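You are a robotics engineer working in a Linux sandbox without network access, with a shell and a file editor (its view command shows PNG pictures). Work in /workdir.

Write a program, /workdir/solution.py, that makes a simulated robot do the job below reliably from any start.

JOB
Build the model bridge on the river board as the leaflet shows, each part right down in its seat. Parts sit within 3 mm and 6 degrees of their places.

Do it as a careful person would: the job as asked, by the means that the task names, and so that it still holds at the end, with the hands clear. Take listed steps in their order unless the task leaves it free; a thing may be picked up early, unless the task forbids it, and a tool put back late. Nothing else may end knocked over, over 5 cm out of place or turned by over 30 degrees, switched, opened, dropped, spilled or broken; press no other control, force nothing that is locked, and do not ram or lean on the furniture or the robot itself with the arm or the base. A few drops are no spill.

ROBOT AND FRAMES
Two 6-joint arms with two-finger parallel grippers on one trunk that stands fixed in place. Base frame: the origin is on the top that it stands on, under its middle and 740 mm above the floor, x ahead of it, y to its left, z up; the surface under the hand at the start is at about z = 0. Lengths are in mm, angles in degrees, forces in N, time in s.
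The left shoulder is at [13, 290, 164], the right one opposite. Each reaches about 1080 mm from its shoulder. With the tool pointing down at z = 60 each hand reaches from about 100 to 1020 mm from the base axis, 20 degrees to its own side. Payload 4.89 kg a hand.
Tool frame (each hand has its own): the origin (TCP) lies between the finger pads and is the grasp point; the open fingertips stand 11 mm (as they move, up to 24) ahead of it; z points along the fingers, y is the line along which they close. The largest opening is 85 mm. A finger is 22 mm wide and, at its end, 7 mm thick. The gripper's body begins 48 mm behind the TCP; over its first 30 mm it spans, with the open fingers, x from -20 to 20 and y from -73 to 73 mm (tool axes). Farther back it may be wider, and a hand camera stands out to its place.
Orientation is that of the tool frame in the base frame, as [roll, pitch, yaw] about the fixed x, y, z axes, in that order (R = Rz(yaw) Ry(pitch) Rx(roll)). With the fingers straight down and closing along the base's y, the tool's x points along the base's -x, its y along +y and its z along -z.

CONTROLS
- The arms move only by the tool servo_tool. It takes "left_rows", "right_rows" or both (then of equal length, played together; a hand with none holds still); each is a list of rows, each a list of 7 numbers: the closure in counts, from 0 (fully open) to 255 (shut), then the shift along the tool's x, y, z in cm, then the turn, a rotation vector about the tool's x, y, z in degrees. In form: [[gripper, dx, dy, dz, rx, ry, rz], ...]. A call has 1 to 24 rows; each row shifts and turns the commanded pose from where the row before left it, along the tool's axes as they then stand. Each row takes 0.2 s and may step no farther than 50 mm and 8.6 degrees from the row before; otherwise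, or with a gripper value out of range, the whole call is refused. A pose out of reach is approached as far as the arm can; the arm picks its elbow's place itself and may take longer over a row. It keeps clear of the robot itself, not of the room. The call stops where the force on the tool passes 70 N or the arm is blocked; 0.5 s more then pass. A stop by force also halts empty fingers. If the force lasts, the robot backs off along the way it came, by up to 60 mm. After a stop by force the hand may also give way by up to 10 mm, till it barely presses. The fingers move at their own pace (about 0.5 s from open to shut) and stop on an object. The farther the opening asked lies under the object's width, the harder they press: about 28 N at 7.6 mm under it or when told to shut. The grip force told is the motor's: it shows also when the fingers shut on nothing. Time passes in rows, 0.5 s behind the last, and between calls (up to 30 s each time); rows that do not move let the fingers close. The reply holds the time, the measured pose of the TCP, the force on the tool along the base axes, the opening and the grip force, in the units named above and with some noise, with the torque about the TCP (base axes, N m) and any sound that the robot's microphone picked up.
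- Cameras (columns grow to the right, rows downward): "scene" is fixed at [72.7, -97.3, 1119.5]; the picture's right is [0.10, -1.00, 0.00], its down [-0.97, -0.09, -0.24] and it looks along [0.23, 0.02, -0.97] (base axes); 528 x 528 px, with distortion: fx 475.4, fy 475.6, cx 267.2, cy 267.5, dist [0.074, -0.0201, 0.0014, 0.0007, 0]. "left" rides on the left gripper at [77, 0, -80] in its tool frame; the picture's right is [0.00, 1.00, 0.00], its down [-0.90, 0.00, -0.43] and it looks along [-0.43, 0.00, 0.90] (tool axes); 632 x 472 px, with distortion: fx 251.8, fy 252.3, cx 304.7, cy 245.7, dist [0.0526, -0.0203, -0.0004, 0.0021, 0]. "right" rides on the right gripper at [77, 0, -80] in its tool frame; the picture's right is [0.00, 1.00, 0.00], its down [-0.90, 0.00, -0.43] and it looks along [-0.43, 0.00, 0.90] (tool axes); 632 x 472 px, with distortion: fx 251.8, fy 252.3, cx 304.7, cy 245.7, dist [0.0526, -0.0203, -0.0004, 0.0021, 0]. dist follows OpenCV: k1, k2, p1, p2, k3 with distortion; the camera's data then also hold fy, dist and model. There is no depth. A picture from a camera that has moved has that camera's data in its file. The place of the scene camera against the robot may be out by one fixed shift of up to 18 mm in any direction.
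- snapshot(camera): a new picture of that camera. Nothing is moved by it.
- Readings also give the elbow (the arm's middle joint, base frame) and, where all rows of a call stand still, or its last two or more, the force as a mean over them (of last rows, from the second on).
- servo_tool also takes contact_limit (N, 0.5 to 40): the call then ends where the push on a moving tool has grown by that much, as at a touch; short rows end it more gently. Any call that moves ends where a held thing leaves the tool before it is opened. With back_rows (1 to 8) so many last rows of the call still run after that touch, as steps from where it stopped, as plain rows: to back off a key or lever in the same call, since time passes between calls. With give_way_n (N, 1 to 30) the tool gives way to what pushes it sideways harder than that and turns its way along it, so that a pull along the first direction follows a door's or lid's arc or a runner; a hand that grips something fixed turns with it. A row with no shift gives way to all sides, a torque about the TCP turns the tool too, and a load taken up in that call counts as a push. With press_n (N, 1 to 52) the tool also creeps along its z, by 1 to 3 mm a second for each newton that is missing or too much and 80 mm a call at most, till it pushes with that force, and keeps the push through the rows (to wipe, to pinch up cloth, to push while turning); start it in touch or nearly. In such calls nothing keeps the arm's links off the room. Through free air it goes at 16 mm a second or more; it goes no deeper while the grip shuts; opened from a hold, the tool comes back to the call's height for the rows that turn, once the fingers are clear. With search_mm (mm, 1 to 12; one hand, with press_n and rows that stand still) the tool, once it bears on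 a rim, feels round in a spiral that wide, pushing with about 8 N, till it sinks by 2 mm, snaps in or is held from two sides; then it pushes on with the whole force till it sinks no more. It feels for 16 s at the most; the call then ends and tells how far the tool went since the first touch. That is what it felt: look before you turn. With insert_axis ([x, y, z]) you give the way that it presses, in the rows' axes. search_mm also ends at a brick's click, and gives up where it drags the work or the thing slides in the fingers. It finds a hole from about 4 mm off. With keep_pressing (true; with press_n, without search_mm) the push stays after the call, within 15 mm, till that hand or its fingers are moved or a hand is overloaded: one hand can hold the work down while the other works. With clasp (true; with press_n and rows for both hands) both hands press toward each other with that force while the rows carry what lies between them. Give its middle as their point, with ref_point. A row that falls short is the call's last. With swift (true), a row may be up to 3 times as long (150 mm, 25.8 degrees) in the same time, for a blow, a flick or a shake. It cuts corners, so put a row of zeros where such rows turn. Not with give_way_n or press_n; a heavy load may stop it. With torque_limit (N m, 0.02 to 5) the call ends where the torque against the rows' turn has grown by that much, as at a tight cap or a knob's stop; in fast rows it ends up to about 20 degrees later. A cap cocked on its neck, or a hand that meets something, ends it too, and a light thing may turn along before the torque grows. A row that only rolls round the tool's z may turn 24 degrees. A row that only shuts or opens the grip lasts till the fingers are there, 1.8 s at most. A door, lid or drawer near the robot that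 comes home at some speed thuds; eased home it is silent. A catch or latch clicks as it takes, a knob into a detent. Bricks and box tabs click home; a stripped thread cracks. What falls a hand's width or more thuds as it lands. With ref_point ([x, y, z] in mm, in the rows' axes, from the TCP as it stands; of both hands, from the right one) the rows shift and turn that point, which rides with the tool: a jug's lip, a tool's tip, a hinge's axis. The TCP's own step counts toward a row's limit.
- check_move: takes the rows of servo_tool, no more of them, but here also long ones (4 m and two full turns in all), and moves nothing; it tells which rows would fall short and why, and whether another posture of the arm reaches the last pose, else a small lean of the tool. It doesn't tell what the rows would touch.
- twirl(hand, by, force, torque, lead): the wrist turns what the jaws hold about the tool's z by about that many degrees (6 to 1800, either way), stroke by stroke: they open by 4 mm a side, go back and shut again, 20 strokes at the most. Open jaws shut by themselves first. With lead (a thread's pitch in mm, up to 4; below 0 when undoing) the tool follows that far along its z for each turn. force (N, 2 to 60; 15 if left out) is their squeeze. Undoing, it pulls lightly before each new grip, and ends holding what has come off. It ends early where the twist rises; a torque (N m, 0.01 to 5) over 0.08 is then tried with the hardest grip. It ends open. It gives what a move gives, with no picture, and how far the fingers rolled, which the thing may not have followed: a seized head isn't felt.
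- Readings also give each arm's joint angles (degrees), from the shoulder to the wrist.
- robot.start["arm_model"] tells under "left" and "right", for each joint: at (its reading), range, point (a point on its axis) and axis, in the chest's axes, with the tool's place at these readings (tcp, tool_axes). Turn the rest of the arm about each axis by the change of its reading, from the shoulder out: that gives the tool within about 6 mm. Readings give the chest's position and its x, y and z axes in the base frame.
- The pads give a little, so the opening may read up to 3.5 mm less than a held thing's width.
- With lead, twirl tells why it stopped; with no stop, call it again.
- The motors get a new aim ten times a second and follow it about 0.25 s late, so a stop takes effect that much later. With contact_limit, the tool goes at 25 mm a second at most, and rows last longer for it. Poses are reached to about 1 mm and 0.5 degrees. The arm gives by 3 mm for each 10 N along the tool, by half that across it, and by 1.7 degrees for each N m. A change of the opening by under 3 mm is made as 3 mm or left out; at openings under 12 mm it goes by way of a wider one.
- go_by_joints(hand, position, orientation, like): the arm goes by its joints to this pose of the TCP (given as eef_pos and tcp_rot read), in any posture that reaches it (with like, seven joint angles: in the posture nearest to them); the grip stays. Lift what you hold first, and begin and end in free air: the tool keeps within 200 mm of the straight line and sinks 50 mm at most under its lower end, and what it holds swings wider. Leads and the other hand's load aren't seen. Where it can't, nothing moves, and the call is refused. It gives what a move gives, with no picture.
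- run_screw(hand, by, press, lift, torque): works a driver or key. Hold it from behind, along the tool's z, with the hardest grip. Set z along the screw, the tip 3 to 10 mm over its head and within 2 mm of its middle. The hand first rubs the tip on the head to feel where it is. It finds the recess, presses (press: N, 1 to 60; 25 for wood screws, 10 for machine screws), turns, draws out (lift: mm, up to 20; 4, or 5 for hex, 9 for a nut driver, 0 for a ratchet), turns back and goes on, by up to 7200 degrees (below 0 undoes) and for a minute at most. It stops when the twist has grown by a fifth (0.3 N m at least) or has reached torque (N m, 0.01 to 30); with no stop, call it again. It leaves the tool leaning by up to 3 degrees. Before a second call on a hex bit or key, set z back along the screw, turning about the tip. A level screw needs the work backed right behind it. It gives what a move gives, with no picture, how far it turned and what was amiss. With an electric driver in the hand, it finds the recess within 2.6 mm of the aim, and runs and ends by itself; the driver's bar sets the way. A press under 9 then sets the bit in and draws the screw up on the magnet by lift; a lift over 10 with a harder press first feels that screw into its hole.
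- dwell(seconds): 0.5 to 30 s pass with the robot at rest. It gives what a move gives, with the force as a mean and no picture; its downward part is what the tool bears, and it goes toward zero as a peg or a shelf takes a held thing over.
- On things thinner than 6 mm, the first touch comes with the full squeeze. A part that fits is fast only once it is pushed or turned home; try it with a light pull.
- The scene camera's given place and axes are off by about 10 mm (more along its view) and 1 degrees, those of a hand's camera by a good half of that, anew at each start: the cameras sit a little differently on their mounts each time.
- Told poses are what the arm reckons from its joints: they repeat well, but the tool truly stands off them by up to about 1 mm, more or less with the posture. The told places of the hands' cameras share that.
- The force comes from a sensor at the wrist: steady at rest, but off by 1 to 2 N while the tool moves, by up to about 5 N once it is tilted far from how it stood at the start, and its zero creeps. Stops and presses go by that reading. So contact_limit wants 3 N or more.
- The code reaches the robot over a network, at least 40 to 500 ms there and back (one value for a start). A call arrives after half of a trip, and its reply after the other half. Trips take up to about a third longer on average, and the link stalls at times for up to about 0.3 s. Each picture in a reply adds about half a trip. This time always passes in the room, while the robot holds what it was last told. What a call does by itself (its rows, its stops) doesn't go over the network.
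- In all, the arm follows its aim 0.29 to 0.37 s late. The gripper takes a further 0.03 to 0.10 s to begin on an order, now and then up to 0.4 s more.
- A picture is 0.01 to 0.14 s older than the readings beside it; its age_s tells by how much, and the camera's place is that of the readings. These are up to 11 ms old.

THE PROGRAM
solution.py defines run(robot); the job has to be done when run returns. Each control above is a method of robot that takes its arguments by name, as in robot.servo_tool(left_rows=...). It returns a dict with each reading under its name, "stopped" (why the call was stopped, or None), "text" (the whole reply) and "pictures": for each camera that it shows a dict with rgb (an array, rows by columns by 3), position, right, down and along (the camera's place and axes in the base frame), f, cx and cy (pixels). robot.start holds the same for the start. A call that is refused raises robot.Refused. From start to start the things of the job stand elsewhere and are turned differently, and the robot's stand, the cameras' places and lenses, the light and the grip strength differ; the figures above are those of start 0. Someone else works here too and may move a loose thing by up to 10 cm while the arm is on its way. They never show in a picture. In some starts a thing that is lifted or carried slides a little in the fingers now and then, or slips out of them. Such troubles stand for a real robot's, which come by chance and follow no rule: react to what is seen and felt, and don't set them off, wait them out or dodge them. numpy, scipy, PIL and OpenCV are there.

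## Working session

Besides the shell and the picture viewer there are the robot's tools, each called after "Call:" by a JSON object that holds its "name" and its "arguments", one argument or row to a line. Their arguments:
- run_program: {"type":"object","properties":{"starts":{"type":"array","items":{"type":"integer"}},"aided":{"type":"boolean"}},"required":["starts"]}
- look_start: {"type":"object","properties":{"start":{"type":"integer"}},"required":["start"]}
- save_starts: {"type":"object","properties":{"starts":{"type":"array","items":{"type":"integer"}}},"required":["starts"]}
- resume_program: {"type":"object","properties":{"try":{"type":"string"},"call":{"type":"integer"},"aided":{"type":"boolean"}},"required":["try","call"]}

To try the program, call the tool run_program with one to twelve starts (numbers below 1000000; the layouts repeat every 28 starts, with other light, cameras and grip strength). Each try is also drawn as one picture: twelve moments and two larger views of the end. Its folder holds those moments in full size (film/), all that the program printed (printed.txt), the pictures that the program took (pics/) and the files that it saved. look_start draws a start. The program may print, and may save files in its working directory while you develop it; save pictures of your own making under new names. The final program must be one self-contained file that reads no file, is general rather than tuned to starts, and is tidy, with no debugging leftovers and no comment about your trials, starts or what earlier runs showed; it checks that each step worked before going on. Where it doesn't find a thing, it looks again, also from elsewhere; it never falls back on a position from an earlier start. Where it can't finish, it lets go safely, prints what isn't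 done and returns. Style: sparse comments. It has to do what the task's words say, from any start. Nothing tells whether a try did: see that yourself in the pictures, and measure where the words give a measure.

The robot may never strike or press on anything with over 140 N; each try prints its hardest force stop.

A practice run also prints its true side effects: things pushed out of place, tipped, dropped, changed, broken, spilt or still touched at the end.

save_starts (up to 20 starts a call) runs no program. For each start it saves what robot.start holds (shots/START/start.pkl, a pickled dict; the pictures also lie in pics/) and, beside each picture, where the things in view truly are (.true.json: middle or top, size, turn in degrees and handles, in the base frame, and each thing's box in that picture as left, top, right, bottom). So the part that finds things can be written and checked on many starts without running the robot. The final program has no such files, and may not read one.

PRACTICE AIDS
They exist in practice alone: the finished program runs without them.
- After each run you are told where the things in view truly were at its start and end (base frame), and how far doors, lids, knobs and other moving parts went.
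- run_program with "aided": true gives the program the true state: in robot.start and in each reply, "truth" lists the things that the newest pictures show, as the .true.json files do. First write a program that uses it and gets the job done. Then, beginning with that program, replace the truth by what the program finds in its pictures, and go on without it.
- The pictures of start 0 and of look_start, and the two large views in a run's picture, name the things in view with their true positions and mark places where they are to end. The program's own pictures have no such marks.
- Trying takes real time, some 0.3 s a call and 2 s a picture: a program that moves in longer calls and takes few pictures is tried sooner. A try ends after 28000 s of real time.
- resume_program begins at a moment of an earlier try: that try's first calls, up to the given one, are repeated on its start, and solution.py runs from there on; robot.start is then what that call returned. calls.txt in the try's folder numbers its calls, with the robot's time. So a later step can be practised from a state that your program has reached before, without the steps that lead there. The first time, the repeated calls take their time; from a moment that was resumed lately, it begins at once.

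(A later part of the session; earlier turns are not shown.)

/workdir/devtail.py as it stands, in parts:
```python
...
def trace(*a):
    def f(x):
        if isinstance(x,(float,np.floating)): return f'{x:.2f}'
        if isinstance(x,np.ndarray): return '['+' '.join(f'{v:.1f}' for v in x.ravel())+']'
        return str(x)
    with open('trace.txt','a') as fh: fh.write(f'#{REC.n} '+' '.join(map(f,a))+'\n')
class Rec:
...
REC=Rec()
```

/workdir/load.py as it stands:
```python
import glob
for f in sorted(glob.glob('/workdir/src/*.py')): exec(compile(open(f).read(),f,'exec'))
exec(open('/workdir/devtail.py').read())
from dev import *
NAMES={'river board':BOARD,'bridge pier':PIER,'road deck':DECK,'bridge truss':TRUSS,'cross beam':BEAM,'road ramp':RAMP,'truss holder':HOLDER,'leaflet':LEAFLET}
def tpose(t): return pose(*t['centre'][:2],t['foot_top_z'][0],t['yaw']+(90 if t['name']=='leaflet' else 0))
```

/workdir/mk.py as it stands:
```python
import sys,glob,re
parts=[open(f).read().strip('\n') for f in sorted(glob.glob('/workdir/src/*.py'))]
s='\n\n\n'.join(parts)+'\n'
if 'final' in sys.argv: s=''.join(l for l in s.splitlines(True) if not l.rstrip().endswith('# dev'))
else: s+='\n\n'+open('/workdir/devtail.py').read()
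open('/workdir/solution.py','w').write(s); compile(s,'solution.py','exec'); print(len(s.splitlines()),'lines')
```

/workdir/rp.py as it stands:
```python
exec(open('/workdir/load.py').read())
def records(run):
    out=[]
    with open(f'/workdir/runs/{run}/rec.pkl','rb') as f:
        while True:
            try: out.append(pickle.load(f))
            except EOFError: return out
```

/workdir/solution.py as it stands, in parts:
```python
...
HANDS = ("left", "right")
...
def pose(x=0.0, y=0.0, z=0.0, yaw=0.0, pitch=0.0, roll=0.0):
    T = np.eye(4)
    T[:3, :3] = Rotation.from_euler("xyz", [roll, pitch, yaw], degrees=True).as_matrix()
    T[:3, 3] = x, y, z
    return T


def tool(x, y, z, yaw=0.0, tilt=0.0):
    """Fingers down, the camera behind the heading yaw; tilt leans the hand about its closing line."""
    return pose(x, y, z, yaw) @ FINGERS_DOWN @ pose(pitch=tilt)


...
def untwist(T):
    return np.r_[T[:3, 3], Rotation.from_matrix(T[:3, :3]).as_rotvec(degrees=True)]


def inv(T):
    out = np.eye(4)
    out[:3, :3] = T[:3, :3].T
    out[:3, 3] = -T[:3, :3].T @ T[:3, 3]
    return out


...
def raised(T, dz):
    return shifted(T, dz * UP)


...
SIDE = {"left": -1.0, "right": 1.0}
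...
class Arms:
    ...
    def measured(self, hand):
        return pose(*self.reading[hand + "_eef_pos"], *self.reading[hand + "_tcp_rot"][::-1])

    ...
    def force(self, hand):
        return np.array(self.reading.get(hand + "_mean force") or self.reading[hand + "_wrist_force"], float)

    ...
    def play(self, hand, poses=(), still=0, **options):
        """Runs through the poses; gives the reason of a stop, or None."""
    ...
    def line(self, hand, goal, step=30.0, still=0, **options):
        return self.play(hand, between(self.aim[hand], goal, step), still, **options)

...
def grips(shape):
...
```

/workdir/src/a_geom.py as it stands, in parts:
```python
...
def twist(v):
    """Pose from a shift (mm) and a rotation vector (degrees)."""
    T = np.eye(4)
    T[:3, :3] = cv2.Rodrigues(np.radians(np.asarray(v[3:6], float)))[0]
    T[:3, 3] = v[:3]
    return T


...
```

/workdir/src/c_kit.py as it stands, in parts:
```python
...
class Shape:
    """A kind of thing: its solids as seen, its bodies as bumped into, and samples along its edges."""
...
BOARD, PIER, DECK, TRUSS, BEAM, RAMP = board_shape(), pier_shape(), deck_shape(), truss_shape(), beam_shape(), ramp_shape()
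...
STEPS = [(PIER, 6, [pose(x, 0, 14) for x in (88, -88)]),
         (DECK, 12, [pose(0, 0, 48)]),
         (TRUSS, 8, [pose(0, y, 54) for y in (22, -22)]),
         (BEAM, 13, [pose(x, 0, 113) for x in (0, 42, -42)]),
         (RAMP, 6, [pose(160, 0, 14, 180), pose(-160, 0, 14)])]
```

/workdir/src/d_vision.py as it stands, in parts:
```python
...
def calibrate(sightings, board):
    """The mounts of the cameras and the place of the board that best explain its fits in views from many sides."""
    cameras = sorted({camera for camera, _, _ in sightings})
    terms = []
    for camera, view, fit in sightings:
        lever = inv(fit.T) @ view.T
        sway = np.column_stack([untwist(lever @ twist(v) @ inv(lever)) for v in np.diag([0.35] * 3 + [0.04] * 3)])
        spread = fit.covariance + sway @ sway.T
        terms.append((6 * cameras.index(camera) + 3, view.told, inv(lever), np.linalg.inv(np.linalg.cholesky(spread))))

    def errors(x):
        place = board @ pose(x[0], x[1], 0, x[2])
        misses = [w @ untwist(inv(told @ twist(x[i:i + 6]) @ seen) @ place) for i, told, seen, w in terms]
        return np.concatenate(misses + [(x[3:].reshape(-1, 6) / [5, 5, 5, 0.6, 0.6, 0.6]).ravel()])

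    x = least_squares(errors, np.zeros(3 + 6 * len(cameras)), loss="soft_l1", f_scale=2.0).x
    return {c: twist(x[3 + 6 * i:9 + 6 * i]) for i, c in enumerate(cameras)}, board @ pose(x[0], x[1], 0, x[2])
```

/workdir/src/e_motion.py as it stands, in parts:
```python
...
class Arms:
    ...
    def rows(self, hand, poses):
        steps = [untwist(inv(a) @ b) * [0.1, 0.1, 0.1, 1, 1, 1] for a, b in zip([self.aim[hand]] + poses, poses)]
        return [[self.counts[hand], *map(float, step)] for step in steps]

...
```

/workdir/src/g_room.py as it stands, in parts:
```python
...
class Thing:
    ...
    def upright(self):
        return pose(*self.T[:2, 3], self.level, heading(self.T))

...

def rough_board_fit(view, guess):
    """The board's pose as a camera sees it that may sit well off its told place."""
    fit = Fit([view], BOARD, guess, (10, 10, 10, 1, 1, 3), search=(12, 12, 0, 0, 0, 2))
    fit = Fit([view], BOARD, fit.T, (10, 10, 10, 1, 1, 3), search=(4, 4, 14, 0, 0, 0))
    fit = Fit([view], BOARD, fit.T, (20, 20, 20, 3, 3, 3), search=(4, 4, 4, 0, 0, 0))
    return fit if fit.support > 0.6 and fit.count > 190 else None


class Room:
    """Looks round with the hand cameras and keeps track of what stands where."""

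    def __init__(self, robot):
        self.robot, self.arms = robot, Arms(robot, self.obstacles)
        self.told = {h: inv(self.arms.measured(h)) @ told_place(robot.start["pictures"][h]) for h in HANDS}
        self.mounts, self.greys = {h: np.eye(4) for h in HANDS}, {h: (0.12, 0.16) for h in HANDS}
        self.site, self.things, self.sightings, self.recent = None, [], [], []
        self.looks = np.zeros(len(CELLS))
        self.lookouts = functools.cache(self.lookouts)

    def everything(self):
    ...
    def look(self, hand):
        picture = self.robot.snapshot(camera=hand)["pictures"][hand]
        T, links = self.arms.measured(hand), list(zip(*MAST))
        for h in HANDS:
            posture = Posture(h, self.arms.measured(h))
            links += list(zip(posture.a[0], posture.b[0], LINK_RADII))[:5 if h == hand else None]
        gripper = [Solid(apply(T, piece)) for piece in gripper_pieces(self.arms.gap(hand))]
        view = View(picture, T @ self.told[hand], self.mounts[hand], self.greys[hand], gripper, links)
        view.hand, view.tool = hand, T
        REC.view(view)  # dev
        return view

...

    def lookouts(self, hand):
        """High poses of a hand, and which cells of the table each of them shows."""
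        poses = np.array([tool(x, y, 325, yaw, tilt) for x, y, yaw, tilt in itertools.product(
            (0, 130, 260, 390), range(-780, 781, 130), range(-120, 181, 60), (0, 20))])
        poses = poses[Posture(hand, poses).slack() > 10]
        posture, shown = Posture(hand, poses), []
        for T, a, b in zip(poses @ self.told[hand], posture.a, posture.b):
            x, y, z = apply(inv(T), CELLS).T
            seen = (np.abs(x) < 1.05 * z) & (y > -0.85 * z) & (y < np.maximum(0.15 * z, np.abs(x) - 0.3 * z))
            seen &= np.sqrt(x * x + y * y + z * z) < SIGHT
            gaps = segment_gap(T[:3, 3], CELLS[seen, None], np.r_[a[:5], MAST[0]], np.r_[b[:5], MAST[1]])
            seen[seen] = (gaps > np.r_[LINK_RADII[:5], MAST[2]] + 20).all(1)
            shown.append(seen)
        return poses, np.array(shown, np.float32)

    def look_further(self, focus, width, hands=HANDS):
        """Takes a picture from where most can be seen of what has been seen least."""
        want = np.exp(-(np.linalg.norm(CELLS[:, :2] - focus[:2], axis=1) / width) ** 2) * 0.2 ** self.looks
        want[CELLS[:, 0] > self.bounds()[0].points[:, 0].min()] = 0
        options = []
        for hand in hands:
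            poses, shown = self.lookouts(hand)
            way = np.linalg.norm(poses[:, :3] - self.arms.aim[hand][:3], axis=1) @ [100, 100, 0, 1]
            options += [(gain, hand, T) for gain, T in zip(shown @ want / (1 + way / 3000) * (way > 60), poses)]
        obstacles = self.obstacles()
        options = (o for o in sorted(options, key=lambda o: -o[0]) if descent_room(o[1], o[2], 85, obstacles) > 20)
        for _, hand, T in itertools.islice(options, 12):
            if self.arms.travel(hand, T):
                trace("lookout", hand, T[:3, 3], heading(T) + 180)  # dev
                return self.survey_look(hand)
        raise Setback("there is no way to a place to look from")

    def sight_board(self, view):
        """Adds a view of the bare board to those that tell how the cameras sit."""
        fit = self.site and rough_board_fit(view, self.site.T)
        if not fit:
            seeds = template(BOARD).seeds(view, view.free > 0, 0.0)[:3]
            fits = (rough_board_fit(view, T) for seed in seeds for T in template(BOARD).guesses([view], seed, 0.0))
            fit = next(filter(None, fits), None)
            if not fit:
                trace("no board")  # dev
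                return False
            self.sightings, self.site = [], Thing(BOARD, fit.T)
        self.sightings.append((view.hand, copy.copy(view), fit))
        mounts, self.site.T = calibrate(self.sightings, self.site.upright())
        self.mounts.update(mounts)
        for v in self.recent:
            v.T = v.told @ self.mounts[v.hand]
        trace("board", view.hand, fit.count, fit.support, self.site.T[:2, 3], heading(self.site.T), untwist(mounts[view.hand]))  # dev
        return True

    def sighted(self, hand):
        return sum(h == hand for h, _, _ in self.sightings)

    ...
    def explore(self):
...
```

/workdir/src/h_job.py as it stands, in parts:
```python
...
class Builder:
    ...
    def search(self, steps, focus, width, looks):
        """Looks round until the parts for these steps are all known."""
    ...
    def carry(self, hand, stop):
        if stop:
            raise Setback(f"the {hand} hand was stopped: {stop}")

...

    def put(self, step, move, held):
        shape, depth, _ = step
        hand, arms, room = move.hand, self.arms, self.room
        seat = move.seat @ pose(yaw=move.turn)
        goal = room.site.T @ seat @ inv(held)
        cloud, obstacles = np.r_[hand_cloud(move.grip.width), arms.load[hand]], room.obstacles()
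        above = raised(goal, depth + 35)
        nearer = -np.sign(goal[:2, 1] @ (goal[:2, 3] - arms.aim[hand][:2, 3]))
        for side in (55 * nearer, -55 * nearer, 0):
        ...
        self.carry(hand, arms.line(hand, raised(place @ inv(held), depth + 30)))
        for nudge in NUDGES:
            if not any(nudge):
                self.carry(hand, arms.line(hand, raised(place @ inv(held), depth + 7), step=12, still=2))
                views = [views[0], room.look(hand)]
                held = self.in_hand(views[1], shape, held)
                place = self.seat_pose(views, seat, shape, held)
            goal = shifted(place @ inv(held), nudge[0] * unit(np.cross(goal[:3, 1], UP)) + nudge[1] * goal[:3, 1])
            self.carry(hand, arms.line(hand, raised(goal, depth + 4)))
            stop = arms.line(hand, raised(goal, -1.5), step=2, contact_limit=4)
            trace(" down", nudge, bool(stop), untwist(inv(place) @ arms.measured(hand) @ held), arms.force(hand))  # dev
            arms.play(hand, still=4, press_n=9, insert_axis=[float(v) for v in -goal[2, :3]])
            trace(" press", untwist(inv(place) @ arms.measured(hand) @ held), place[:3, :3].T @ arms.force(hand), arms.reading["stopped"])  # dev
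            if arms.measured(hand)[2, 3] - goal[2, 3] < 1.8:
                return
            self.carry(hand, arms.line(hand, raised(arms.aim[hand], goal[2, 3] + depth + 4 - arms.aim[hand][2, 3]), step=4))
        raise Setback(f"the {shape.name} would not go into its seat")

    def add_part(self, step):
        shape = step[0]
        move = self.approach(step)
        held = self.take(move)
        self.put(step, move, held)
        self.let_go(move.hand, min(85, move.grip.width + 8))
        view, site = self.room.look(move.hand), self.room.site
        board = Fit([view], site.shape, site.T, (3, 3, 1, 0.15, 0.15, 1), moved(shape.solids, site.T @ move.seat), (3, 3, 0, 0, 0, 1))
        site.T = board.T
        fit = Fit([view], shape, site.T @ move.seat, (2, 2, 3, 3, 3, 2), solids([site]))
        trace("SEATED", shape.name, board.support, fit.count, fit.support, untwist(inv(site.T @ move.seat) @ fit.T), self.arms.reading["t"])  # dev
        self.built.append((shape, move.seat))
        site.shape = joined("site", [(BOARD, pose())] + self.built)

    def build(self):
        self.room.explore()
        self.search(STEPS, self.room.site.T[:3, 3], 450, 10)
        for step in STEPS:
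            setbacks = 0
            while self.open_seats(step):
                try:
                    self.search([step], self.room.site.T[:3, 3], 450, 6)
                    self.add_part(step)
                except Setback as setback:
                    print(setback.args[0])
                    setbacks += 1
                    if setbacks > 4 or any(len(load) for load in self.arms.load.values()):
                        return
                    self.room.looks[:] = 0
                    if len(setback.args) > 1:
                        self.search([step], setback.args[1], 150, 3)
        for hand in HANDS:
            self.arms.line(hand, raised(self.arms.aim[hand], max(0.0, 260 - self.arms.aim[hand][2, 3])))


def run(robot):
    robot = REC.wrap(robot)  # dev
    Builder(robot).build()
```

View /workdir/v/a.png

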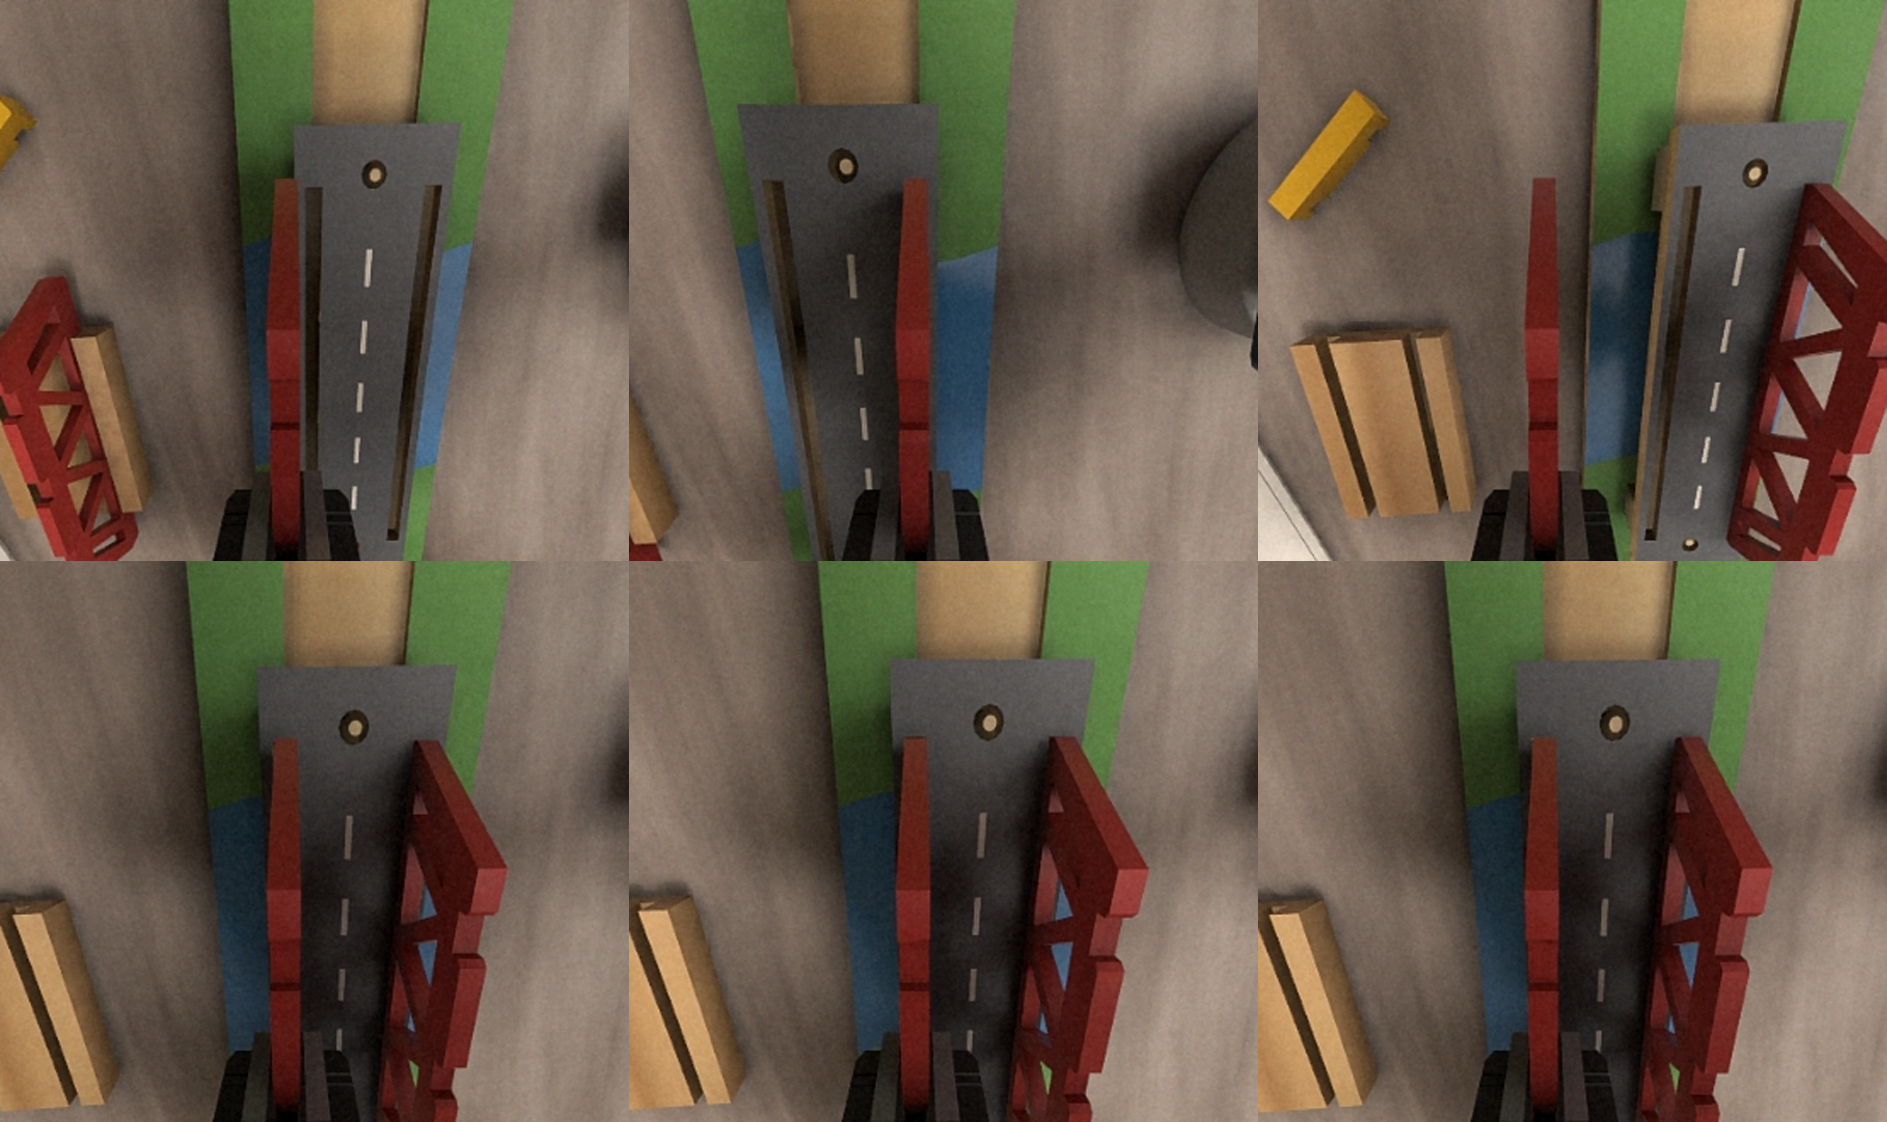

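```bash
cd /workdir && python - <<'E'
p='src/c_kit.py'; s=open(p).read()
s=s.replace("(TRUSS, 8, [pose(0, y, 54)","(TRUSS, 9, [pose(0, y, 53)").replace("pose(x, 0, 113)","pose(x, 0, 112)")
open(p,'w').write(s)
p='src/g_room.py'; s=open(p).read()
s=s.replace("fit.count > 190 else","fit.count > least else").replace("def rough_board_fit(view, guess):","def rough_board_fit(view, guess, least):")
s=s.replace("rough_board_fit(view, self.site.T)","rough_board_fit(view, self.site.T, 130)").replace("rough_board_fit(view, T) for","rough_board_fit(view, T, 190) for")
s=s.replace("""tool(x, y, 325, yaw, tilt) for x, y, yaw, tilt in itertools.product(
            (0, 130, 260, 390), range(-780, 781, 130),""","""tool(x, -SIDE[hand] * y, 325, yaw, tilt) for x, y, yaw, tilt in itertools.product(
            (0, 130, 260, 390), range(0, 781, 130),""")
s=s.replace("self.sightings.append((view.hand, copy.copy(view), fit))","self.sightings.append((view.hand, view.told, inv(view.T) @ fit.T, fit.covariance))")
s=s.replace("sum(h == hand for h, _, _ in self.sightings)","sum(sighting[0] == hand for sighting in self.sightings)")
s=s.replace("""        self.lookouts = functools.cache(self.lookouts)
""","""        self.lookouts = {h: lookouts(h, self.told[h]) for h in HANDS}
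""")
a=s.index("    def lookouts(self, hand):"); b=s.index("    def look_further")
body=s[a:b]; s=s[:a]+s[b:]
body=''.join(l[4:] if l.startswith('    ') else l for l in body.splitlines(True)).replace("lookouts(self, hand)","lookouts(hand, camera)").replace("self.told[hand]","camera")
s=s.replace("class Room:",body+"\nclass Room:").replace("self.lookouts(hand)","self.lookouts[hand]")
open(p,'w').write(s)
p='src/d_vision.py'; s=open(p).read()
s=s.replace("""    cameras = sorted({camera for camera, _, _ in sightings})
    terms = []
    for camera, view, fit in sightings:
        lever = inv(fit.T) @ view.T
""","""    cameras = sorted({sighting[0] for sighting in sightings})
    terms = []
    for camera, told, seen, covariance in sightings:
        lever = inv(seen)
""").replace("spread = fit.covariance +","spread = covariance +").replace("+ 3, view.told, inv(lever), np","+ 3, told, seen, np")
open(p,'w').write(s)

p='src/h_job.py'; s=open(p).read()
s=s.replace("""    def add_part(self, step):
        shape = step[0]
""","""    def add_part(self, step):
        REC.checkpoint(self)  # dev
        shape = step[0]
""")
s=s.replace("""        self.room.explore()
        self.search(STEPS, self.room.site.T[:3, 3], 450, 10)
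""","""        if not self.room.site:
            self.room.explore()
            self.search(STEPS, self.room.site.T[:3, 3], 450, 10)
""")
s=s.replace("""    Builder(robot).build()""","""    if RESUME: return REC.resume(robot).build()  # dev
    Builder(robot).build()""")
a=s.index("            self.carry(hand, arms.line(hand, raised(goal, depth + 4)))"); b=s.index("            if arms.measured(hand)[2, 3] - goal[2, 3] < 1.8")
s=s[:a]+'''            if TRIAL: TRIAL(self, hand, shape, goal @ held, held, depth)  # dev
            self.insert(hand, shape, goal @ held, held, depth)
'''+s[b:]
s=s.replace('''    def put(self, step, move, held):''','''    def press(self, hand, force, poses=(), still=4):
        arms = self.arms
        arms.play(hand, poses, still, press_n=force, insert_axis=[float(v) for v in -arms.aim[hand][2, :3]])

    def insert(self, hand, shape, place, held, depth):
        """Lowers the held part into its seat. One without a lead-in goes in edge first, then comes upright."""
        arms = self.arms
        def show(w): trace(w, untwist(inv(place) @ arms.measured(hand) @ held), place[:3, :3].T @ arms.force(hand), bool(arms.reading["stopped"]))  # dev
        if shape is TRUSS:
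            side = np.sign(place[:3, 1] @ (place[:3, 3] - self.room.site.T[:3, 3]))
            edge = pose(y=side * shape.size[1] / 2)

            def leaning(angle, aside, up):
                return place @ pose(0, side * aside, depth + up) @ edge @ pose(roll=-side * angle) @ inv(edge) @ inv(held)

            self.carry(hand, arms.line(hand, leaning(10, -1.3, 3.5)))
            arms.line(hand, leaning(10, -1.3, -3.5), step=1.4, contact_limit=3)
            show(" touch")  # dev
            offset = arms.aim[hand] @ inv(leaning(10, -1.3, -1))
            self.press(hand, 3, [offset @ leaning(10, aside, -1) for aside in (-1.3, -0.3, 0.7, 1.7)], 2)
            show(" slide")  # dev
            offset = arms.aim[hand] @ inv(leaning(10, 0.7, -3))
            self.press(hand, 6, [offset @ leaning(angle, 0.07 * angle, -3) for angle in (7.5, 5, 2.5, 0)], 3)
            show(" right")  # dev
        else:
            goal = place @ inv(held)
            self.carry(hand, arms.line(hand, raised(goal, depth + 4)))
            arms.line(hand, raised(goal, -1.5), step=2, contact_limit=4)
            show(" down")  # dev
        for _ in range(3):
            self.press(hand, 9)
            show(" press")  # dev
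            if arms.force(hand)[2] > 6:
                break

    def put(self, step, move, held):''')
open(p,'w').write(s)
E
cat >> devtail.py <<'E'
RESUME=None; TRIAL=None
def _known(robot):
    k={n:v for n,v in globals().items() if isinstance(v,(Shape,type)) and getattr(v,'__module__','')==Shape.__module__ or isinstance(v,Shape)}
    for i,st in enumerate(STEPS):
        for j,T in enumerate(st[2]): k[f'seat{i}_{j}']=T
        for j,g in enumerate(grips(st[0])): k[f'grip{i}_{j}']=g
    k['robot']=robot
    return k
def checkpoint(self,b):
    ids={id(v):n for n,v in _known(b.room.robot).items()}
    class P(pickle.Pickler):
        def persistent_id(s,o): return None if isinstance(o,str) else ids.get(id(o)) or ('view' if isinstance(o,View) else None)
    with open(f'ck_{self.n}.pkl','wb') as f: P(f).dump(b)
    trace('CHECKPOINT')
def resume(self,robot):
    k=_known(robot)
    class U(pickle.Unpickler):
        def persistent_load(s,n): return k.get(n)
    b=U(open(RESUME,'rb')).load(); b.room.recent=[]; return b
Rec.checkpoint=checkpoint; Rec.resume=resume
E
python - <<'E'
p='/workdir/mk.py'; s=open(p).read()
s=s.replace("open('/workdir/solution.py','w')","for a in sys.argv[1:]:\n    if a.endswith('.pkl'): s+=f'\\nRESUME={\"/workdir/runs/\"+a!r}\\n'\n    elif a.endswith('.py'): s+='\\n'+open(a).read()\nopen('/workdir/solution.py','w')")
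open(p,'w').write(s)
E
python mk.py
```

```text
1509 lines
```

Call:
{"name": "run_program", "arguments": {
  "starts": [0,2]
}}

```text
start 0: the program ran to its end; ended at 404 s after 242 calls; force stops 0; side effects: bridge ramp1 is still touched; picture: runs/010_start0/film.png
truly, at the start (base frame, mm): river board middle [198.0, 80.0, 10.0], turned 75.0 degrees; bridge pier middle [454.0, 220.0, 23.0], turned -143.0 degrees; road ramp middle [203.0, -286.0, 24.0], turned 10.0 degrees; bridge pier middle [461.0, 317.0, 23.0], turned -171.0 degrees; road ramp middle [366.0, -448.0, 24.0], turned 16.0 degrees; road deck middle [290.0, 425.0, 7.0], turned -31.0 degrees; bridge truss middle [410.0, -4.0, 48.0], turned -113.0 degrees; bridge truss middle [451.0, -21.0, 48.0], turned -113.0 degrees; cross beam middle [445.0, 116.0, 10.0], turned -127.0 degrees; cross beam middle [450.0, -378.0, 10.0], turned -112.0 degrees; cross beam middle [488.0, -232.0, 10.0], turned -99.0 degrees; leaflet middle [615.0, 6.0, 133.0], turned -89.0 degrees; truss holder middle [430.0, -13.0, 13.0], turned -113.0 degrees
truly, at the end (base frame, mm): river board middle [198.0, 80.0, 10.0], turned 75.0 degrees; bridge pier middle [221.0, 164.0, 37.0], turned -105.0 degrees; road ramp middle [203.0, -286.0, 24.0], turned 10.0 degrees; bridge pier middle [175.0, -5.0, 37.0], turned 75.0 degrees; road ramp middle [365.0, -448.0, 48.0], turned 16.0 degrees; road deck middle [199.0, 79.0, 55.0], turned -105.0 degrees; bridge truss middle [220.0, 73.0, 89.0], turned -105.0 degrees; bridge truss middle [178.0, 85.0, 89.0], turned -105.0 degrees; cross beam middle [210.0, 119.0, 122.0], turned -105.0 degrees; cross beam middle [188.0, 38.0, 122.0], turned -105.0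 degrees; cross beam middle [199.0, 79.0, 122.0], turned -105.0 degrees; truss holder middle [430.0, -13.0, 13.0], turned -113.0 degrees; leaflet middle [615.0, 6.0, 133.0], turned -89.0 degrees
no way was found to carry the ramp

start 2: the program ran to its end; ended at 163 s after 88 calls; force stops 0; side effects: none; picture: runs/010_start2/film.png
truly, at the start (base frame, mm): river board middle [199.0, 34.0, 10.0], turned 80.0 degrees; bridge pier middle [314.0, 323.0, 23.0], turned -107.0 degrees; road ramp middle [282.0, -327.0, 24.0], turned 92.0 degrees; bridge pier middle [409.0, 339.0, 23.0], turned 141.0 degrees; road ramp middle [121.0, -297.0, 24.0], turned 140.0 degrees; road deck middle [387.0, 471.0, 7.0], turned -20.0 degrees; bridge truss middle [348.0, 44.0, 48.0], turned -97.0 degrees; bridge truss middle [392.0, 39.0, 48.0], turned -97.0 degrees; cross beam middle [395.0, -198.0, 10.0], turned -140.0 degrees; cross beam middle [355.0, -92.0, 10.0], turned -59.0 degrees; cross beam middle [461.0, -264.0, 10.0], turned 53.0 degrees; leaflet middle [556.0, 60.0, 133.0], turned -87.0 degrees; truss holder middle [370.0, 42.0, 13.0], turned -97.0 degrees
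truly, at the end (base frame, mm): river board middle [199.0, 34.0, 10.0], turned 80.0 degrees; bridge pier middle [183.0, -53.0, 37.0], turned -100.0 degrees; road ramp middle [282.0, -327.0, 24.0], turned 92.0 degrees; bridge pier middle [214.0, 121.0, 37.0], turned 80.0 degrees; road ramp middle [121.0, -297.0, 24.0], turned 140.0 degrees; road deck middle [385.0, 462.0, 7.0], turned -20.0 degrees; bridge truss middle [348.0, 44.0, 48.0], turned -97.0 degrees; bridge truss middle [392.0, 39.0, 48.0], turned -97.0 degrees; cross beam middle [395.0, -198.0, 10.0], turned -140.0 degrees; cross beam middle [355.0, -92.0, 10.0], turned -59.0 degrees; cross beam middle [461.0, -264.0, 10.0], turned 53.0 degrees; antler piece middle [265.0, 599.0, 56.0], turned -90.0 degrees; slotted holder middle [265.0, 675.0, 13.0], turned -90.0 degrees; moose scarf middle [265.0, 713.0, 43.0], turned -90.0 degrees; truss holder middle [370.0, 42.0, 13.0], turned -97.0 degrees; leaflet middle [556.0, 60.0, 133.0], turned -87.0 degrees
the left hand was stopped on its way: stopped in row 5 (left hand): the held thing left the tool; the commanded pose is now the measured one
```

```bash
cd /workdir; grep -v -E "held|site|bearers|found|board " runs/010_start0/trace.txt | cut -c1-150; grep -v -E "held|site|bearers|found|board " runs/010_start2/trace.txt | cut -c1-150
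```

```text
#4 lookout left [260.0 0.0 325.0] 360.00
#5 leaflet [619.3 -26.4] 0.61 0.68 0.62
#31 leaflet [618.4 1.2] 0.84 0.54 1.05
#33 lookout left [390.0 520.0 325.0] 60.00
#34 leaflet [605.4 890.5] 0.85 0.50 0.46
#36 lookout right [390.0 -260.0 325.0] 300.00
#39 lookout right [0.0 -130.0 325.0] 360.00
#43 lookout right [390.0 0.0 325.0] 180.00
#44 doubt beam 0.84 0.12 1.00 181
#44 gone beam [445.9 115.7] 0.13
#47 lookout right [390.0 0.0 325.0] 240.00
#51 lookout right [390.0 0.0 325.0] 180.00
#55 lookout right [390.0 0.0 325.0] 240.00
#59 lookout right [390.0 0.0 325.0] 180.00
#63 lookout right [390.0 0.0 325.0] 240.00
#67 lookout right [390.0 0.0 325.0] 180.00
#68 CHECKPOINT
#68 move pier left 1.06 [453.2 220.8 35.9] 127.10 0.34 44
#71 confirm pier 0.72 0.88 1.00 170 [0.1 -1.4 1.3 -0.7 -0.2 -0.2]
#74 took 24.00 [-0.1 0.0 0.0 -0.1 -0.1 0.2] [-0.0 0.2 -0.1]
#84  down [-0.5 -0.9 0.4 -0.0 0.2 -0.1] [0.2 0.7 0.7] True
#85  press [-0.5 -0.9 0.1 -0.2 0.2 -0.1] [0.6 2.9 7.4] False
#88 SEATED pier 0.85 143 0.75 [-0.7 0.8 -2.0 0.9 0.6 -0.2] 156.20
#88 CHECKPOINT
#88 move pier left 1.22 [461.2 316.7 35.8] 279.24 0.06 44
#91 confirm pier 0.69 0.82 1.00 177 [0.4 -1.4 1.9 -0.6 -0.1 0.3]
#94 took 24.00 [-0.4 0.0 -1.4 0.0 -0.3 -0.1] [-0.1 0.2 0.3]
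#103  down [-0.4 -0.9 1.4 0.0 -0.3 -0.1] [0.2 0.4 0.1] True
#104  press [-0.5 -1.2 1.0 -0.3 -0.1 -0.1] [-0.0 1.9 7.5] False
#107 SEATED pier 0.80 178 0.75 [-0.1 -2.2 3.0 -1.8 -0.4 -0.1] 185.50
#107 CHECKPOINT
#107 move deck left 1.60 [291.3 423.5 23.4] 149.16 10.03 78
#112 confirm deck 0.87 0.74 1.00 330 [-0.1 -0.2 0.1 0.2 -0.0 -0.0]
#115 took 58.00 [1.7 -0.3 -2.0 0.0 0.0 0.2] [-0.2 0.6 0.7]
#124  down [0.1 -0.2 1.2 0.0 -0.2 0.2] [0.1 1.2 0.6] True
#125  press [0.1 -0.2 0.9 -0.2 -0.2 0.1] [1.4 3.2 6.9] False
#128 SEATED deck 0.91 330 0.86 [-0.3 -0.8 0.3 -0.1 0.0 0.1] 222.40
#128 CHECKPOINT
#128 move truss left 1.35 [449.9 -20.9 81.6] 67.06 0.31 26
#134 confirm rack 0.77 0.63 0.89 493 [0.5 -1.0 -1.2 -0.1 -0.2 0.0]
#137 took 6.00 [0.3 0.3 -2.1 0.2 0.2 -0.2] [0.0 0.3 0.4]
#146  touch [-0.2 -1.4 7.6 -10.0 0.0 -0.1] [-0.2 -0.1 0.1] True
#147  slide [0.5 1.8 5.3 -10.0 0.1 -0.1] [-0.1 -0.8 0.1] False
#148  right [0.3 1.6 -1.1 0.1 0.1 0.0] [0.6 1.1 6.0] False
#149  press [0.2 1.3 -1.2 0.1 0.1 -0.1] [0.6 1.4 8.1] False
#152 SEATED truss 0.82 116 0.81 [0.4 -0.1 0.5 -0.2 -0.8 -0.1] 260.00
#152 CHECKPOINT
#152 move truss left 1.33 [410.3 -4.0 80.4] 67.11 0.13 26
#155 confirm rack 0.84 0.80 0.93 426 [0.1 -0.2 -0.5 -0.1 -0.3 0.1]
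#158 took 6.00 [0.0 0.1 -2.2 0.0 -0.2 0.2] [-0.2 0.2 0.5]
#167  touch [0.3 0.5 8.1 10.1 -0.1 -0.0] [-0.5 -0.2 0.9] True
#168  slide [0.5 -1.8 6.8 10.2 -0.0 0.1] [-0.2 1.5 1.0] False
#169  right [0.3 -1.5 -0.5 0.3 -0.1 0.3] [0.5 1.2 2.4] False
#170  press [0.1 -1.5 -0.6 0.3 -0.1 0.3] [1.1 1.8 7.8] False
#173 SEATED truss 0.77 133 0.81 [0.2 -0.6 0.3 -0.4 -0.5 0.1] 289.60
#173 CHECKPOINT
#173 move beam right 1.75 [451.3 -378.3 29.4] 336.65 10.09 30
#176 confirm beam 0.96 0.96 1.00 100 [0.5 -0.5 0.2 -0.1 -0.1 1.2]
#179 took 10.00 [0.3 1.9 1.0 0.1 0.2 0.0] [0.3 -0.1 -0.1]
#190  down [-0.2 -0.6 -0.3 0.0 -0.1 -0.2] [-0.2 -0.3 1.0] True
#191  press [-0.0 -0.5 -0.7 -0.2 -0.2 -0.2] [-0.9 -0.5 7.1] False
#194 SEATED beam 0.69 100 0.87 [-0.1 -0.5 -1.2 -1.3 -0.1 0.3] 321.80
#194 CHECKPOINT
#194 move beam right 1.41 [488.1 -232.4 27.9] 351.26 0.10 30
#197 confirm beam 0.97 0.97 1.00 100 [1.1 0.6 0.1 0.0 -0.0 0.2]
#200 took 10.00 [0.6 -0.4 -2.2 0.0 -0.2 0.4] [-0.2 -0.1 0.5]
#209  down [0.6 -0.1 -0.8 0.2 0.1 0.2] [-0.0 0.2 2.5] False
#210  press [0.8 0.3 -1.0 -0.1 -0.0 0.1] [-1.0 -0.1 8.3] False
#213 SEATED beam 0.64 104 0.82 [-0.3 -0.2 -0.9 -0.8 0.7 0.2] 350.00
#213 CHECKPOINT
#213 move beam left 1.18 [445.4 115.5 28.4] 143.11 0.28 30
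#216 confirm beam 0.96 0.97 1.00 100 [0.4 0.1 -0.4 0.0 -0.3 -0.1]
#219 took 10.00 [-1.3 -1.2 0.0 -0.1 -0.3 -0.2] [0.1 0.2 0.4]
#231  down [-0.8 -0.2 -0.3 -0.2 0.3 0.2] [0.5 0.2 1.5] True
#232  press [-0.9 -0.7 -0.6 -0.4 0.2 0.2] [1.7 0.4 7.3] False
#235 SEATED beam 0.68 113 0.75 [-0.2 -0.2 -0.8 -0.9 0.1 0.1] 391.90
#235 CHECKPOINT
#235 move ramp right 1.41 [377.7 -443.3 32.9] 16.01 0.71 64
#238 confirm ramp 0.59 0.85 1.00 210 [1.4 -0.7 -0.7 0.4 0.5 0.1]
#241 took 44.00 [-0.1 -0.2 -1.5 -0.1 0.2 0.1] [-0.3 -0.1 0.8]
#4 lookout left [260.0 0.0 325.0] 360.00
#5 leaflet [562.0 11.4] 0.90 0.62 0.64
#31 leaflet [559.4 54.2] 0.76 0.57 1.58
#31 CHECKPOINT
#31 move pier left 0.99 [408.9 336.9 36.7] 231.89 0.63 44
#34 confirm pier 0.66 0.80 1.00 179 [0.7 -1.9 -0.2 -0.4 0.8 -1.1]
#37 took 24.00 [0.4 0.4 -0.3 -0.2 -0.2 0.1] [1.0 0.3 0.3]
#48  down [0.6 0.1 6.3 -0.1 0.0 -0.0] [-0.5 -1.5 -0.3] True
#49  press [0.5 -1.1 2.1 -0.3 0.0 -0.0] [0.5 -3.2 2.2] False
#50  press [0.3 -1.0 1.2 -0.5 0.0 -0.0] [-0.3 -1.1 7.3] False
#53 SEATED pier 0.87 168 0.75 [-0.1 0.3 -0.1 -0.3 0.5 0.3] 87.80
#53 CHECKPOINT
#53 move pier left 1.09 [314.6 322.0 36.1] 162.94 0.18 44
#58 confirm pier 0.73 0.86 1.00 190 [0.6 0.4 1.2 -0.2 0.1 -0.0]
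#61 took 24.00 [-0.2 -0.1 -1.0 0.2 0.4 -0.0] [0.3 -0.3 1.0]
#72  down [0.3 -0.7 5.4 -0.1 -0.1 -0.2] [0.2 -1.6 0.3] True
#73  press [-0.0 -0.7 1.5 -0.3 -0.1 -0.2] [0.5 -3.7 2.4] False
#74  press [-0.3 -0.8 0.9 -0.6 0.0 -0.2] [-0.1 -0.9 7.6] False
#77 SEATED pier 0.79 176 0.75 [-0.0 0.0 0.1 -0.7 0.1 0.1] 138.80
#77 CHECKPOINT
#77 move deck left 1.06 [388.2 469.1 21.8] 159.51 0.12 78
#82 confirm deck 0.81 0.76 1.00 330 [1.5 -1.2 0.1 0.2 0.1 0.1]
#85 took 58.10 [1.5 -0.1 -1.1 -0.1 0.6 0.1] [0.8 -0.4 1.2]
```

```bash
cd /workdir && cat > an5.py <<'E'
exec(open('/workdir/rp.py').read())
import sys
R=records(sys.argv[1]); a,b=int(sys.argv[2]),int(sys.argv[3])
def tp(r,h): return pose(*r[h+'_eef_pos'],*r[h+'_tcp_rot'][::-1])
last=R[0][2]; cmd={h:tp(last,h) for h in HANDS}
for i,(n,kw,r) in enumerate(R):
    if n!='servo_tool': continue
    h='left' if 'left_rows' in kw else 'right'; rows=np.array(kw[h+'_rows'])
    T=tp(last,h)
    for row in rows: T=T@twist(row[1:]*[10,10,10,1,1,1])
    if a<=i<=b: print(i,h,len(rows),int(rows[0,0]),{k:v for k,v in kw.items() if 'rows' not in k and 'axis' not in k},'z',r[h+'_eef_pos'][2],'err',untwist(inv(T)@tp(r,h)),bool(r['stopped']),r['t'])
    last=r
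E
python an5.py 010_start0 45 85
```

```text
46 right 24 0 {} z 325.2 err [ 0.2   0.07 -0.42  0.25  0.16  0.01] False 66.0
47 right 16 0 {} z 324.9 err [-0.5  -0.29  0.16  0.04  0.17  0.22] False 70.0
50 right 24 0 {} z 324.9 err [ 0.18 -0.7   0.08 -0.05  0.23 -0.36] False 76.1
51 right 16 0 {} z 325.0 err [ 0.03 -0.58 -0.09 -0.15  0.18  0.25] False 80.0
54 right 24 0 {} z 325.5 err [ 0.53 -0.38 -0.34 -0.28  0.17 -0.12] False 86.1
55 right 16 0 {} z 325.2 err [-0.44  0.6   0.16  0.14  0.   -0.21] False 90.0
58 right 24 0 {} z 324.9 err [ 0.02  0.24  0.3  -0.1   0.14  0.03] False 96.1
59 right 16 0 {} z 324.9 err [ 0.4  -0.13  0.13 -0.12  0.22 -0.27] False 100.0
62 right 24 0 {} z 324.7 err [ 0.08  0.09  0.26 -0.09  0.05  0.35] False 106.1
63 right 16 0 {} z 325.0 err [ 0.    0.32 -0.31  0.2   0.23 -0.08] False 110.0
66 right 24 0 {} z 325.2 err [-0.46 -0.05 -0.38  0.04  0.32 -0.  ] False 116.1
67 right 16 0 {} z 325.2 err [-0.26  0.55 -0.09 -0.04  0.31 -0.02] False 120.0
70 left 13 123 {} z 95.8 err [-0.42  0.7   0.25 -0.08  0.04  0.01] False 124.9
72 left 1 123 {} z 89.8 err [ 0.09 -0.34 -0.67  0.04  0.02 -0.17] False 126.4
73 left 11 123 {'contact_limit': 8} z 37.2 err [ 0.07 -0.03  0.6   0.    0.    0.  ] False 129.6
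74 left 2 255 {} z 37.3 err [ 0.   0.  -0.1  0.   0.   0. ] False 131.6
75 left 3 255 {} z 61.2 err [ 0.09 -0.25  0.1   0.    0.    0.  ] False 132.9
77 left 24 255 {} z 155.9 err [-0.26 -0.29 -0.15 -0.14  0.11  0.09] False 138.8
78 left 24 255 {} z 92.0 err [-0.1   0.12 -1.54 -0.25 -0.31  0.04] False 144.3
80 left 2 255 {} z 87.1 err [ 0.64 -0.35  0.58 -0.01  0.27  0.17] False 145.8
81 left 4 255 {} z 64.1 err [-0.87  0.3  -0.01 -0.    0.    0.1 ] False 147.3
83 left 1 255 {} z 60.8 err [ 0.03  0.19  0.25 -0.09 -0.04 -0.07] False 148.6
84 left 6 255 {'contact_limit': 4} z 51.3 err [ 0.71 -0.13 -2.    0.    0.    0.  ] True 150.7
85 left 4 255 {'press_n': 9} z 51.0 err [-0.1   0.03  0.3   0.    0.2  -0.  ] False 152.2
```

```bash
cd /workdir && python an5.py 010_start0 84 140; python - <<'E'
exec(open('/workdir/rp.py').read())
R=records('010_start0')
print(R[85][2]['text'][:1200]); print(R[84][2]['stopped'])
for i in range(241,len(R)): print(i,R[i][0],R[i][2]['text'][:400] if R[i][0]=='check_move' else '')
E
```

```text
84 left 6 255 {'contact_limit': 4} z 51.3 err [ 0.71 -0.13 -2.    0.    0.    0.  ] True 150.7
85 left 4 255 {'press_n': 9} z 51.0 err [-0.1   0.03  0.3   0.    0.2  -0.  ] False 152.2
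86 left 2 159 {} z 51.1 err [ 0.  -0.  -0.1  0.   0.   0. ] False 154.0
87 left 7 159 {} z 108.1 err [ 0.11 -0.63  3.01  0.3  -0.4   0.  ] False 156.2
90 left 20 123 {} z 94.1 err [-0.02 -1.19 -0.34 -0.01 -0.26 -0.16] False 161.3
92 left 1 123 {} z 88.2 err [ 0.26  0.69  0.26 -0.13  0.29  0.21] False 162.6
93 left 11 123 {'contact_limit': 8} z 36.3 err [-0.38 -0.04 -0.11  0.    0.    0.  ] False 165.8
94 left 2 255 {} z 36.3 err [0. 0. 0. 0. 0. 0.] False 167.2
95 left 3 255 {} z 60.7 err [ 0.09  0.11 -0.4   0.    0.    0.  ] False 168.5
97 left 22 255 {} z 88.7 err [ 0.62  0.63 -0.72 -0.09  0.06 -0.09] False 173.8
99 left 2 255 {} z 84.0 err [ 0.23  0.18  0.62  0.02 -0.08  0.26] False 175.3
100 left 4 255 {} z 61.3 err [-0.14 -0.22 -0.3   0.    0.    0.  ] False 176.8
102 left 1 255 {} z 58.0 err [ 0.56  0.43  0.25  0.21  0.06 -0.05] False 178.1
103 left 6 255 {'contact_limit': 4} z 50.5 err [ 0.27  0.19 -4.    0.    0.    0.  ] True 180.0
104 left 4 255 {'press_n': 9} z 50.1 err [ 0.09 -0.02  0.4  -0.2   0.3  -0.  ] False 181.6
105 left 2 159 {} z 50.2 err [-0.17 -0.26 -0.1   0.1  -0.   -0.  ] False 183.3
106 left 7 159 {} z 106.8 err [-0.52  0.08  3.39 -0.2  -0.5   0.  ] False 185.5
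109 left 24 21 {} z 129.7 err [ 1.26  0.37 -0.41  0.18 -0.08 -0.29] False 191.8
110 left 24 21 {} z 81.3 err [ 0.19  0.41 -1.32  0.15  0.08 -0.03] False 197.3
111 left 1 21 {} z 81.4 err [ 0.07 -0.05 -0.11  0.02 -0.    0.1 ] False 198.3
113 left 1 21 {} z 73.9 err [-0.07  0.03  0.2   0.16  0.02 -0.13] False 199.7
114 left 11 21 {'contact_limit': 8} z 21.8 err [-0.29 -0.35  0.15  0.    0.    0.  ] False 202.9
115 left 2 255 {} z 21.8 err [ 0.05  0.09 -0.01 -0.    0.1  -0.  ] False 204.3
116 left 4 255 {} z 45.0 err [0.23 0.3  0.77 0.   0.   0.  ] False 205.8
118 left 16 255 {} z 114.8 err [-0.91 -0.16 -0.8   0.15  0.15  0.14] False 210.0
120 left 2 255 {} z 109.0 err [ 0.22 -0.59  0.52 -0.27 -0.09 -0.19] False 211.5
121 left 4 255 {} z 86.6 err [ 0.08 -0.08 -0.62  0.1  -0.   -0.  ] False 213.1
123 left 1 255 {} z 83.9 err [-0.37 -0.09  0.29 -0.13 -0.1  -0.03] False 214.4
124 left 9 255 {'contact_limit': 4} z 69.9 err [-0.25  0.12 -3.51  0.1  -0.1  -0.  ] True 216.9
125 left 4 255 {'press_n': 9} z 69.6 err [ 0.08  0.09  0.29  0.22 -0.    0.1 ] False 218.5
126 left 2 57 {} z 69.7 err [-0.02  0.   -0.1   0.1   0.    0.  ] False 220.5
127 left 6 57 {} z 126.4 err [-0.1   0.43  3.37 -0.48  0.2   0.1 ] False 222.4
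130 right 24 0 {} z 382.7 err [ 0.75 -0.72 -0.33 -0.21  0.12  0.2 ] False 228.9
131 right 2 0 {} z 382.3 err [ 0.12  0.08  0.4   0.3  -0.1  -0.1 ] False 230.1
133 left 11 177 {} z 138.9 err [-0.23 -0.47 -0.67 -0.06  0.13 -0.35] False 233.2
135 left 1 177 {} z 130.2 err [-0.31  0.12  0.34  0.03 -0.38  0.45] False 234.6
136 left 11 177 {'contact_limit': 8} z 78.4 err [ 0.48 -0.44 -0.2   0.    0.    0.  ] False 237.8
137 left 2 255 {} z 78.5 err [-0.   0.  -0.1  0.   0.   0. ] False 239.3
138 left 3 255 {} z 102.2 err [-0.08  0.51  0.3   0.    0.    0.  ] False 240.8
140 left 12 255 {} z 161.7 err [ 0.68  0.32 -0.02  0.13  0.13 -0.12] False 244.2
t: 152.2
left_eef_pos: [222.2, 163.9, 51.0]
left_tcp_rot: [-179.5, -0.4, -15.1]
left_wrist_force: [-2.9, 1.7, 8.8]
left_mean force: [-2.65, 1.32, 7.43]
left_moment: [-0.05, -0.17, 0.03]
left_finger_gap: 24.0
left_grip_force: 27.5
left_joint angles: [32.0, -13.2, 0.0, 149.9, 137.0, 90.6, -163.1]
left_elbow: [-26.0, 465.0, 577.9]
right_eef_pos: [390.5, -0.7, 325.4]
right_tcp_rot: [179.7, -20.1, 0.1]
right_wrist_force: [-0.4, -0.7, -0.1]
right_mean force: [-0.36, -0.78, -0.28]
right_moment: [0.1, -0.05, -0.02]
right_finger_gap: 85.2
right_grip_force: 0.1
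right_joint angles: [43.6, -2.0, 0.0, 101.0, 113.6, 103.9, -138.2]
right_elbow: [45.2, -425.1, 588.9]
left joints allow a turn about the tool's z of: [10.0, -330.0]
chest position: [-0.1, -0.1, 164.0]
chest axes: [[1.0, 0.0, 0.0001], [0.0, 1.0, 0.0], [-0.0001, 0.0, 1.0]]
stopped in row 6 (left hand): the force on the tool changed by as much as was asked; the commanded pose now lies on the row's line, as far along as the tool got
241 servo_tool 
242 servo_tool 
```

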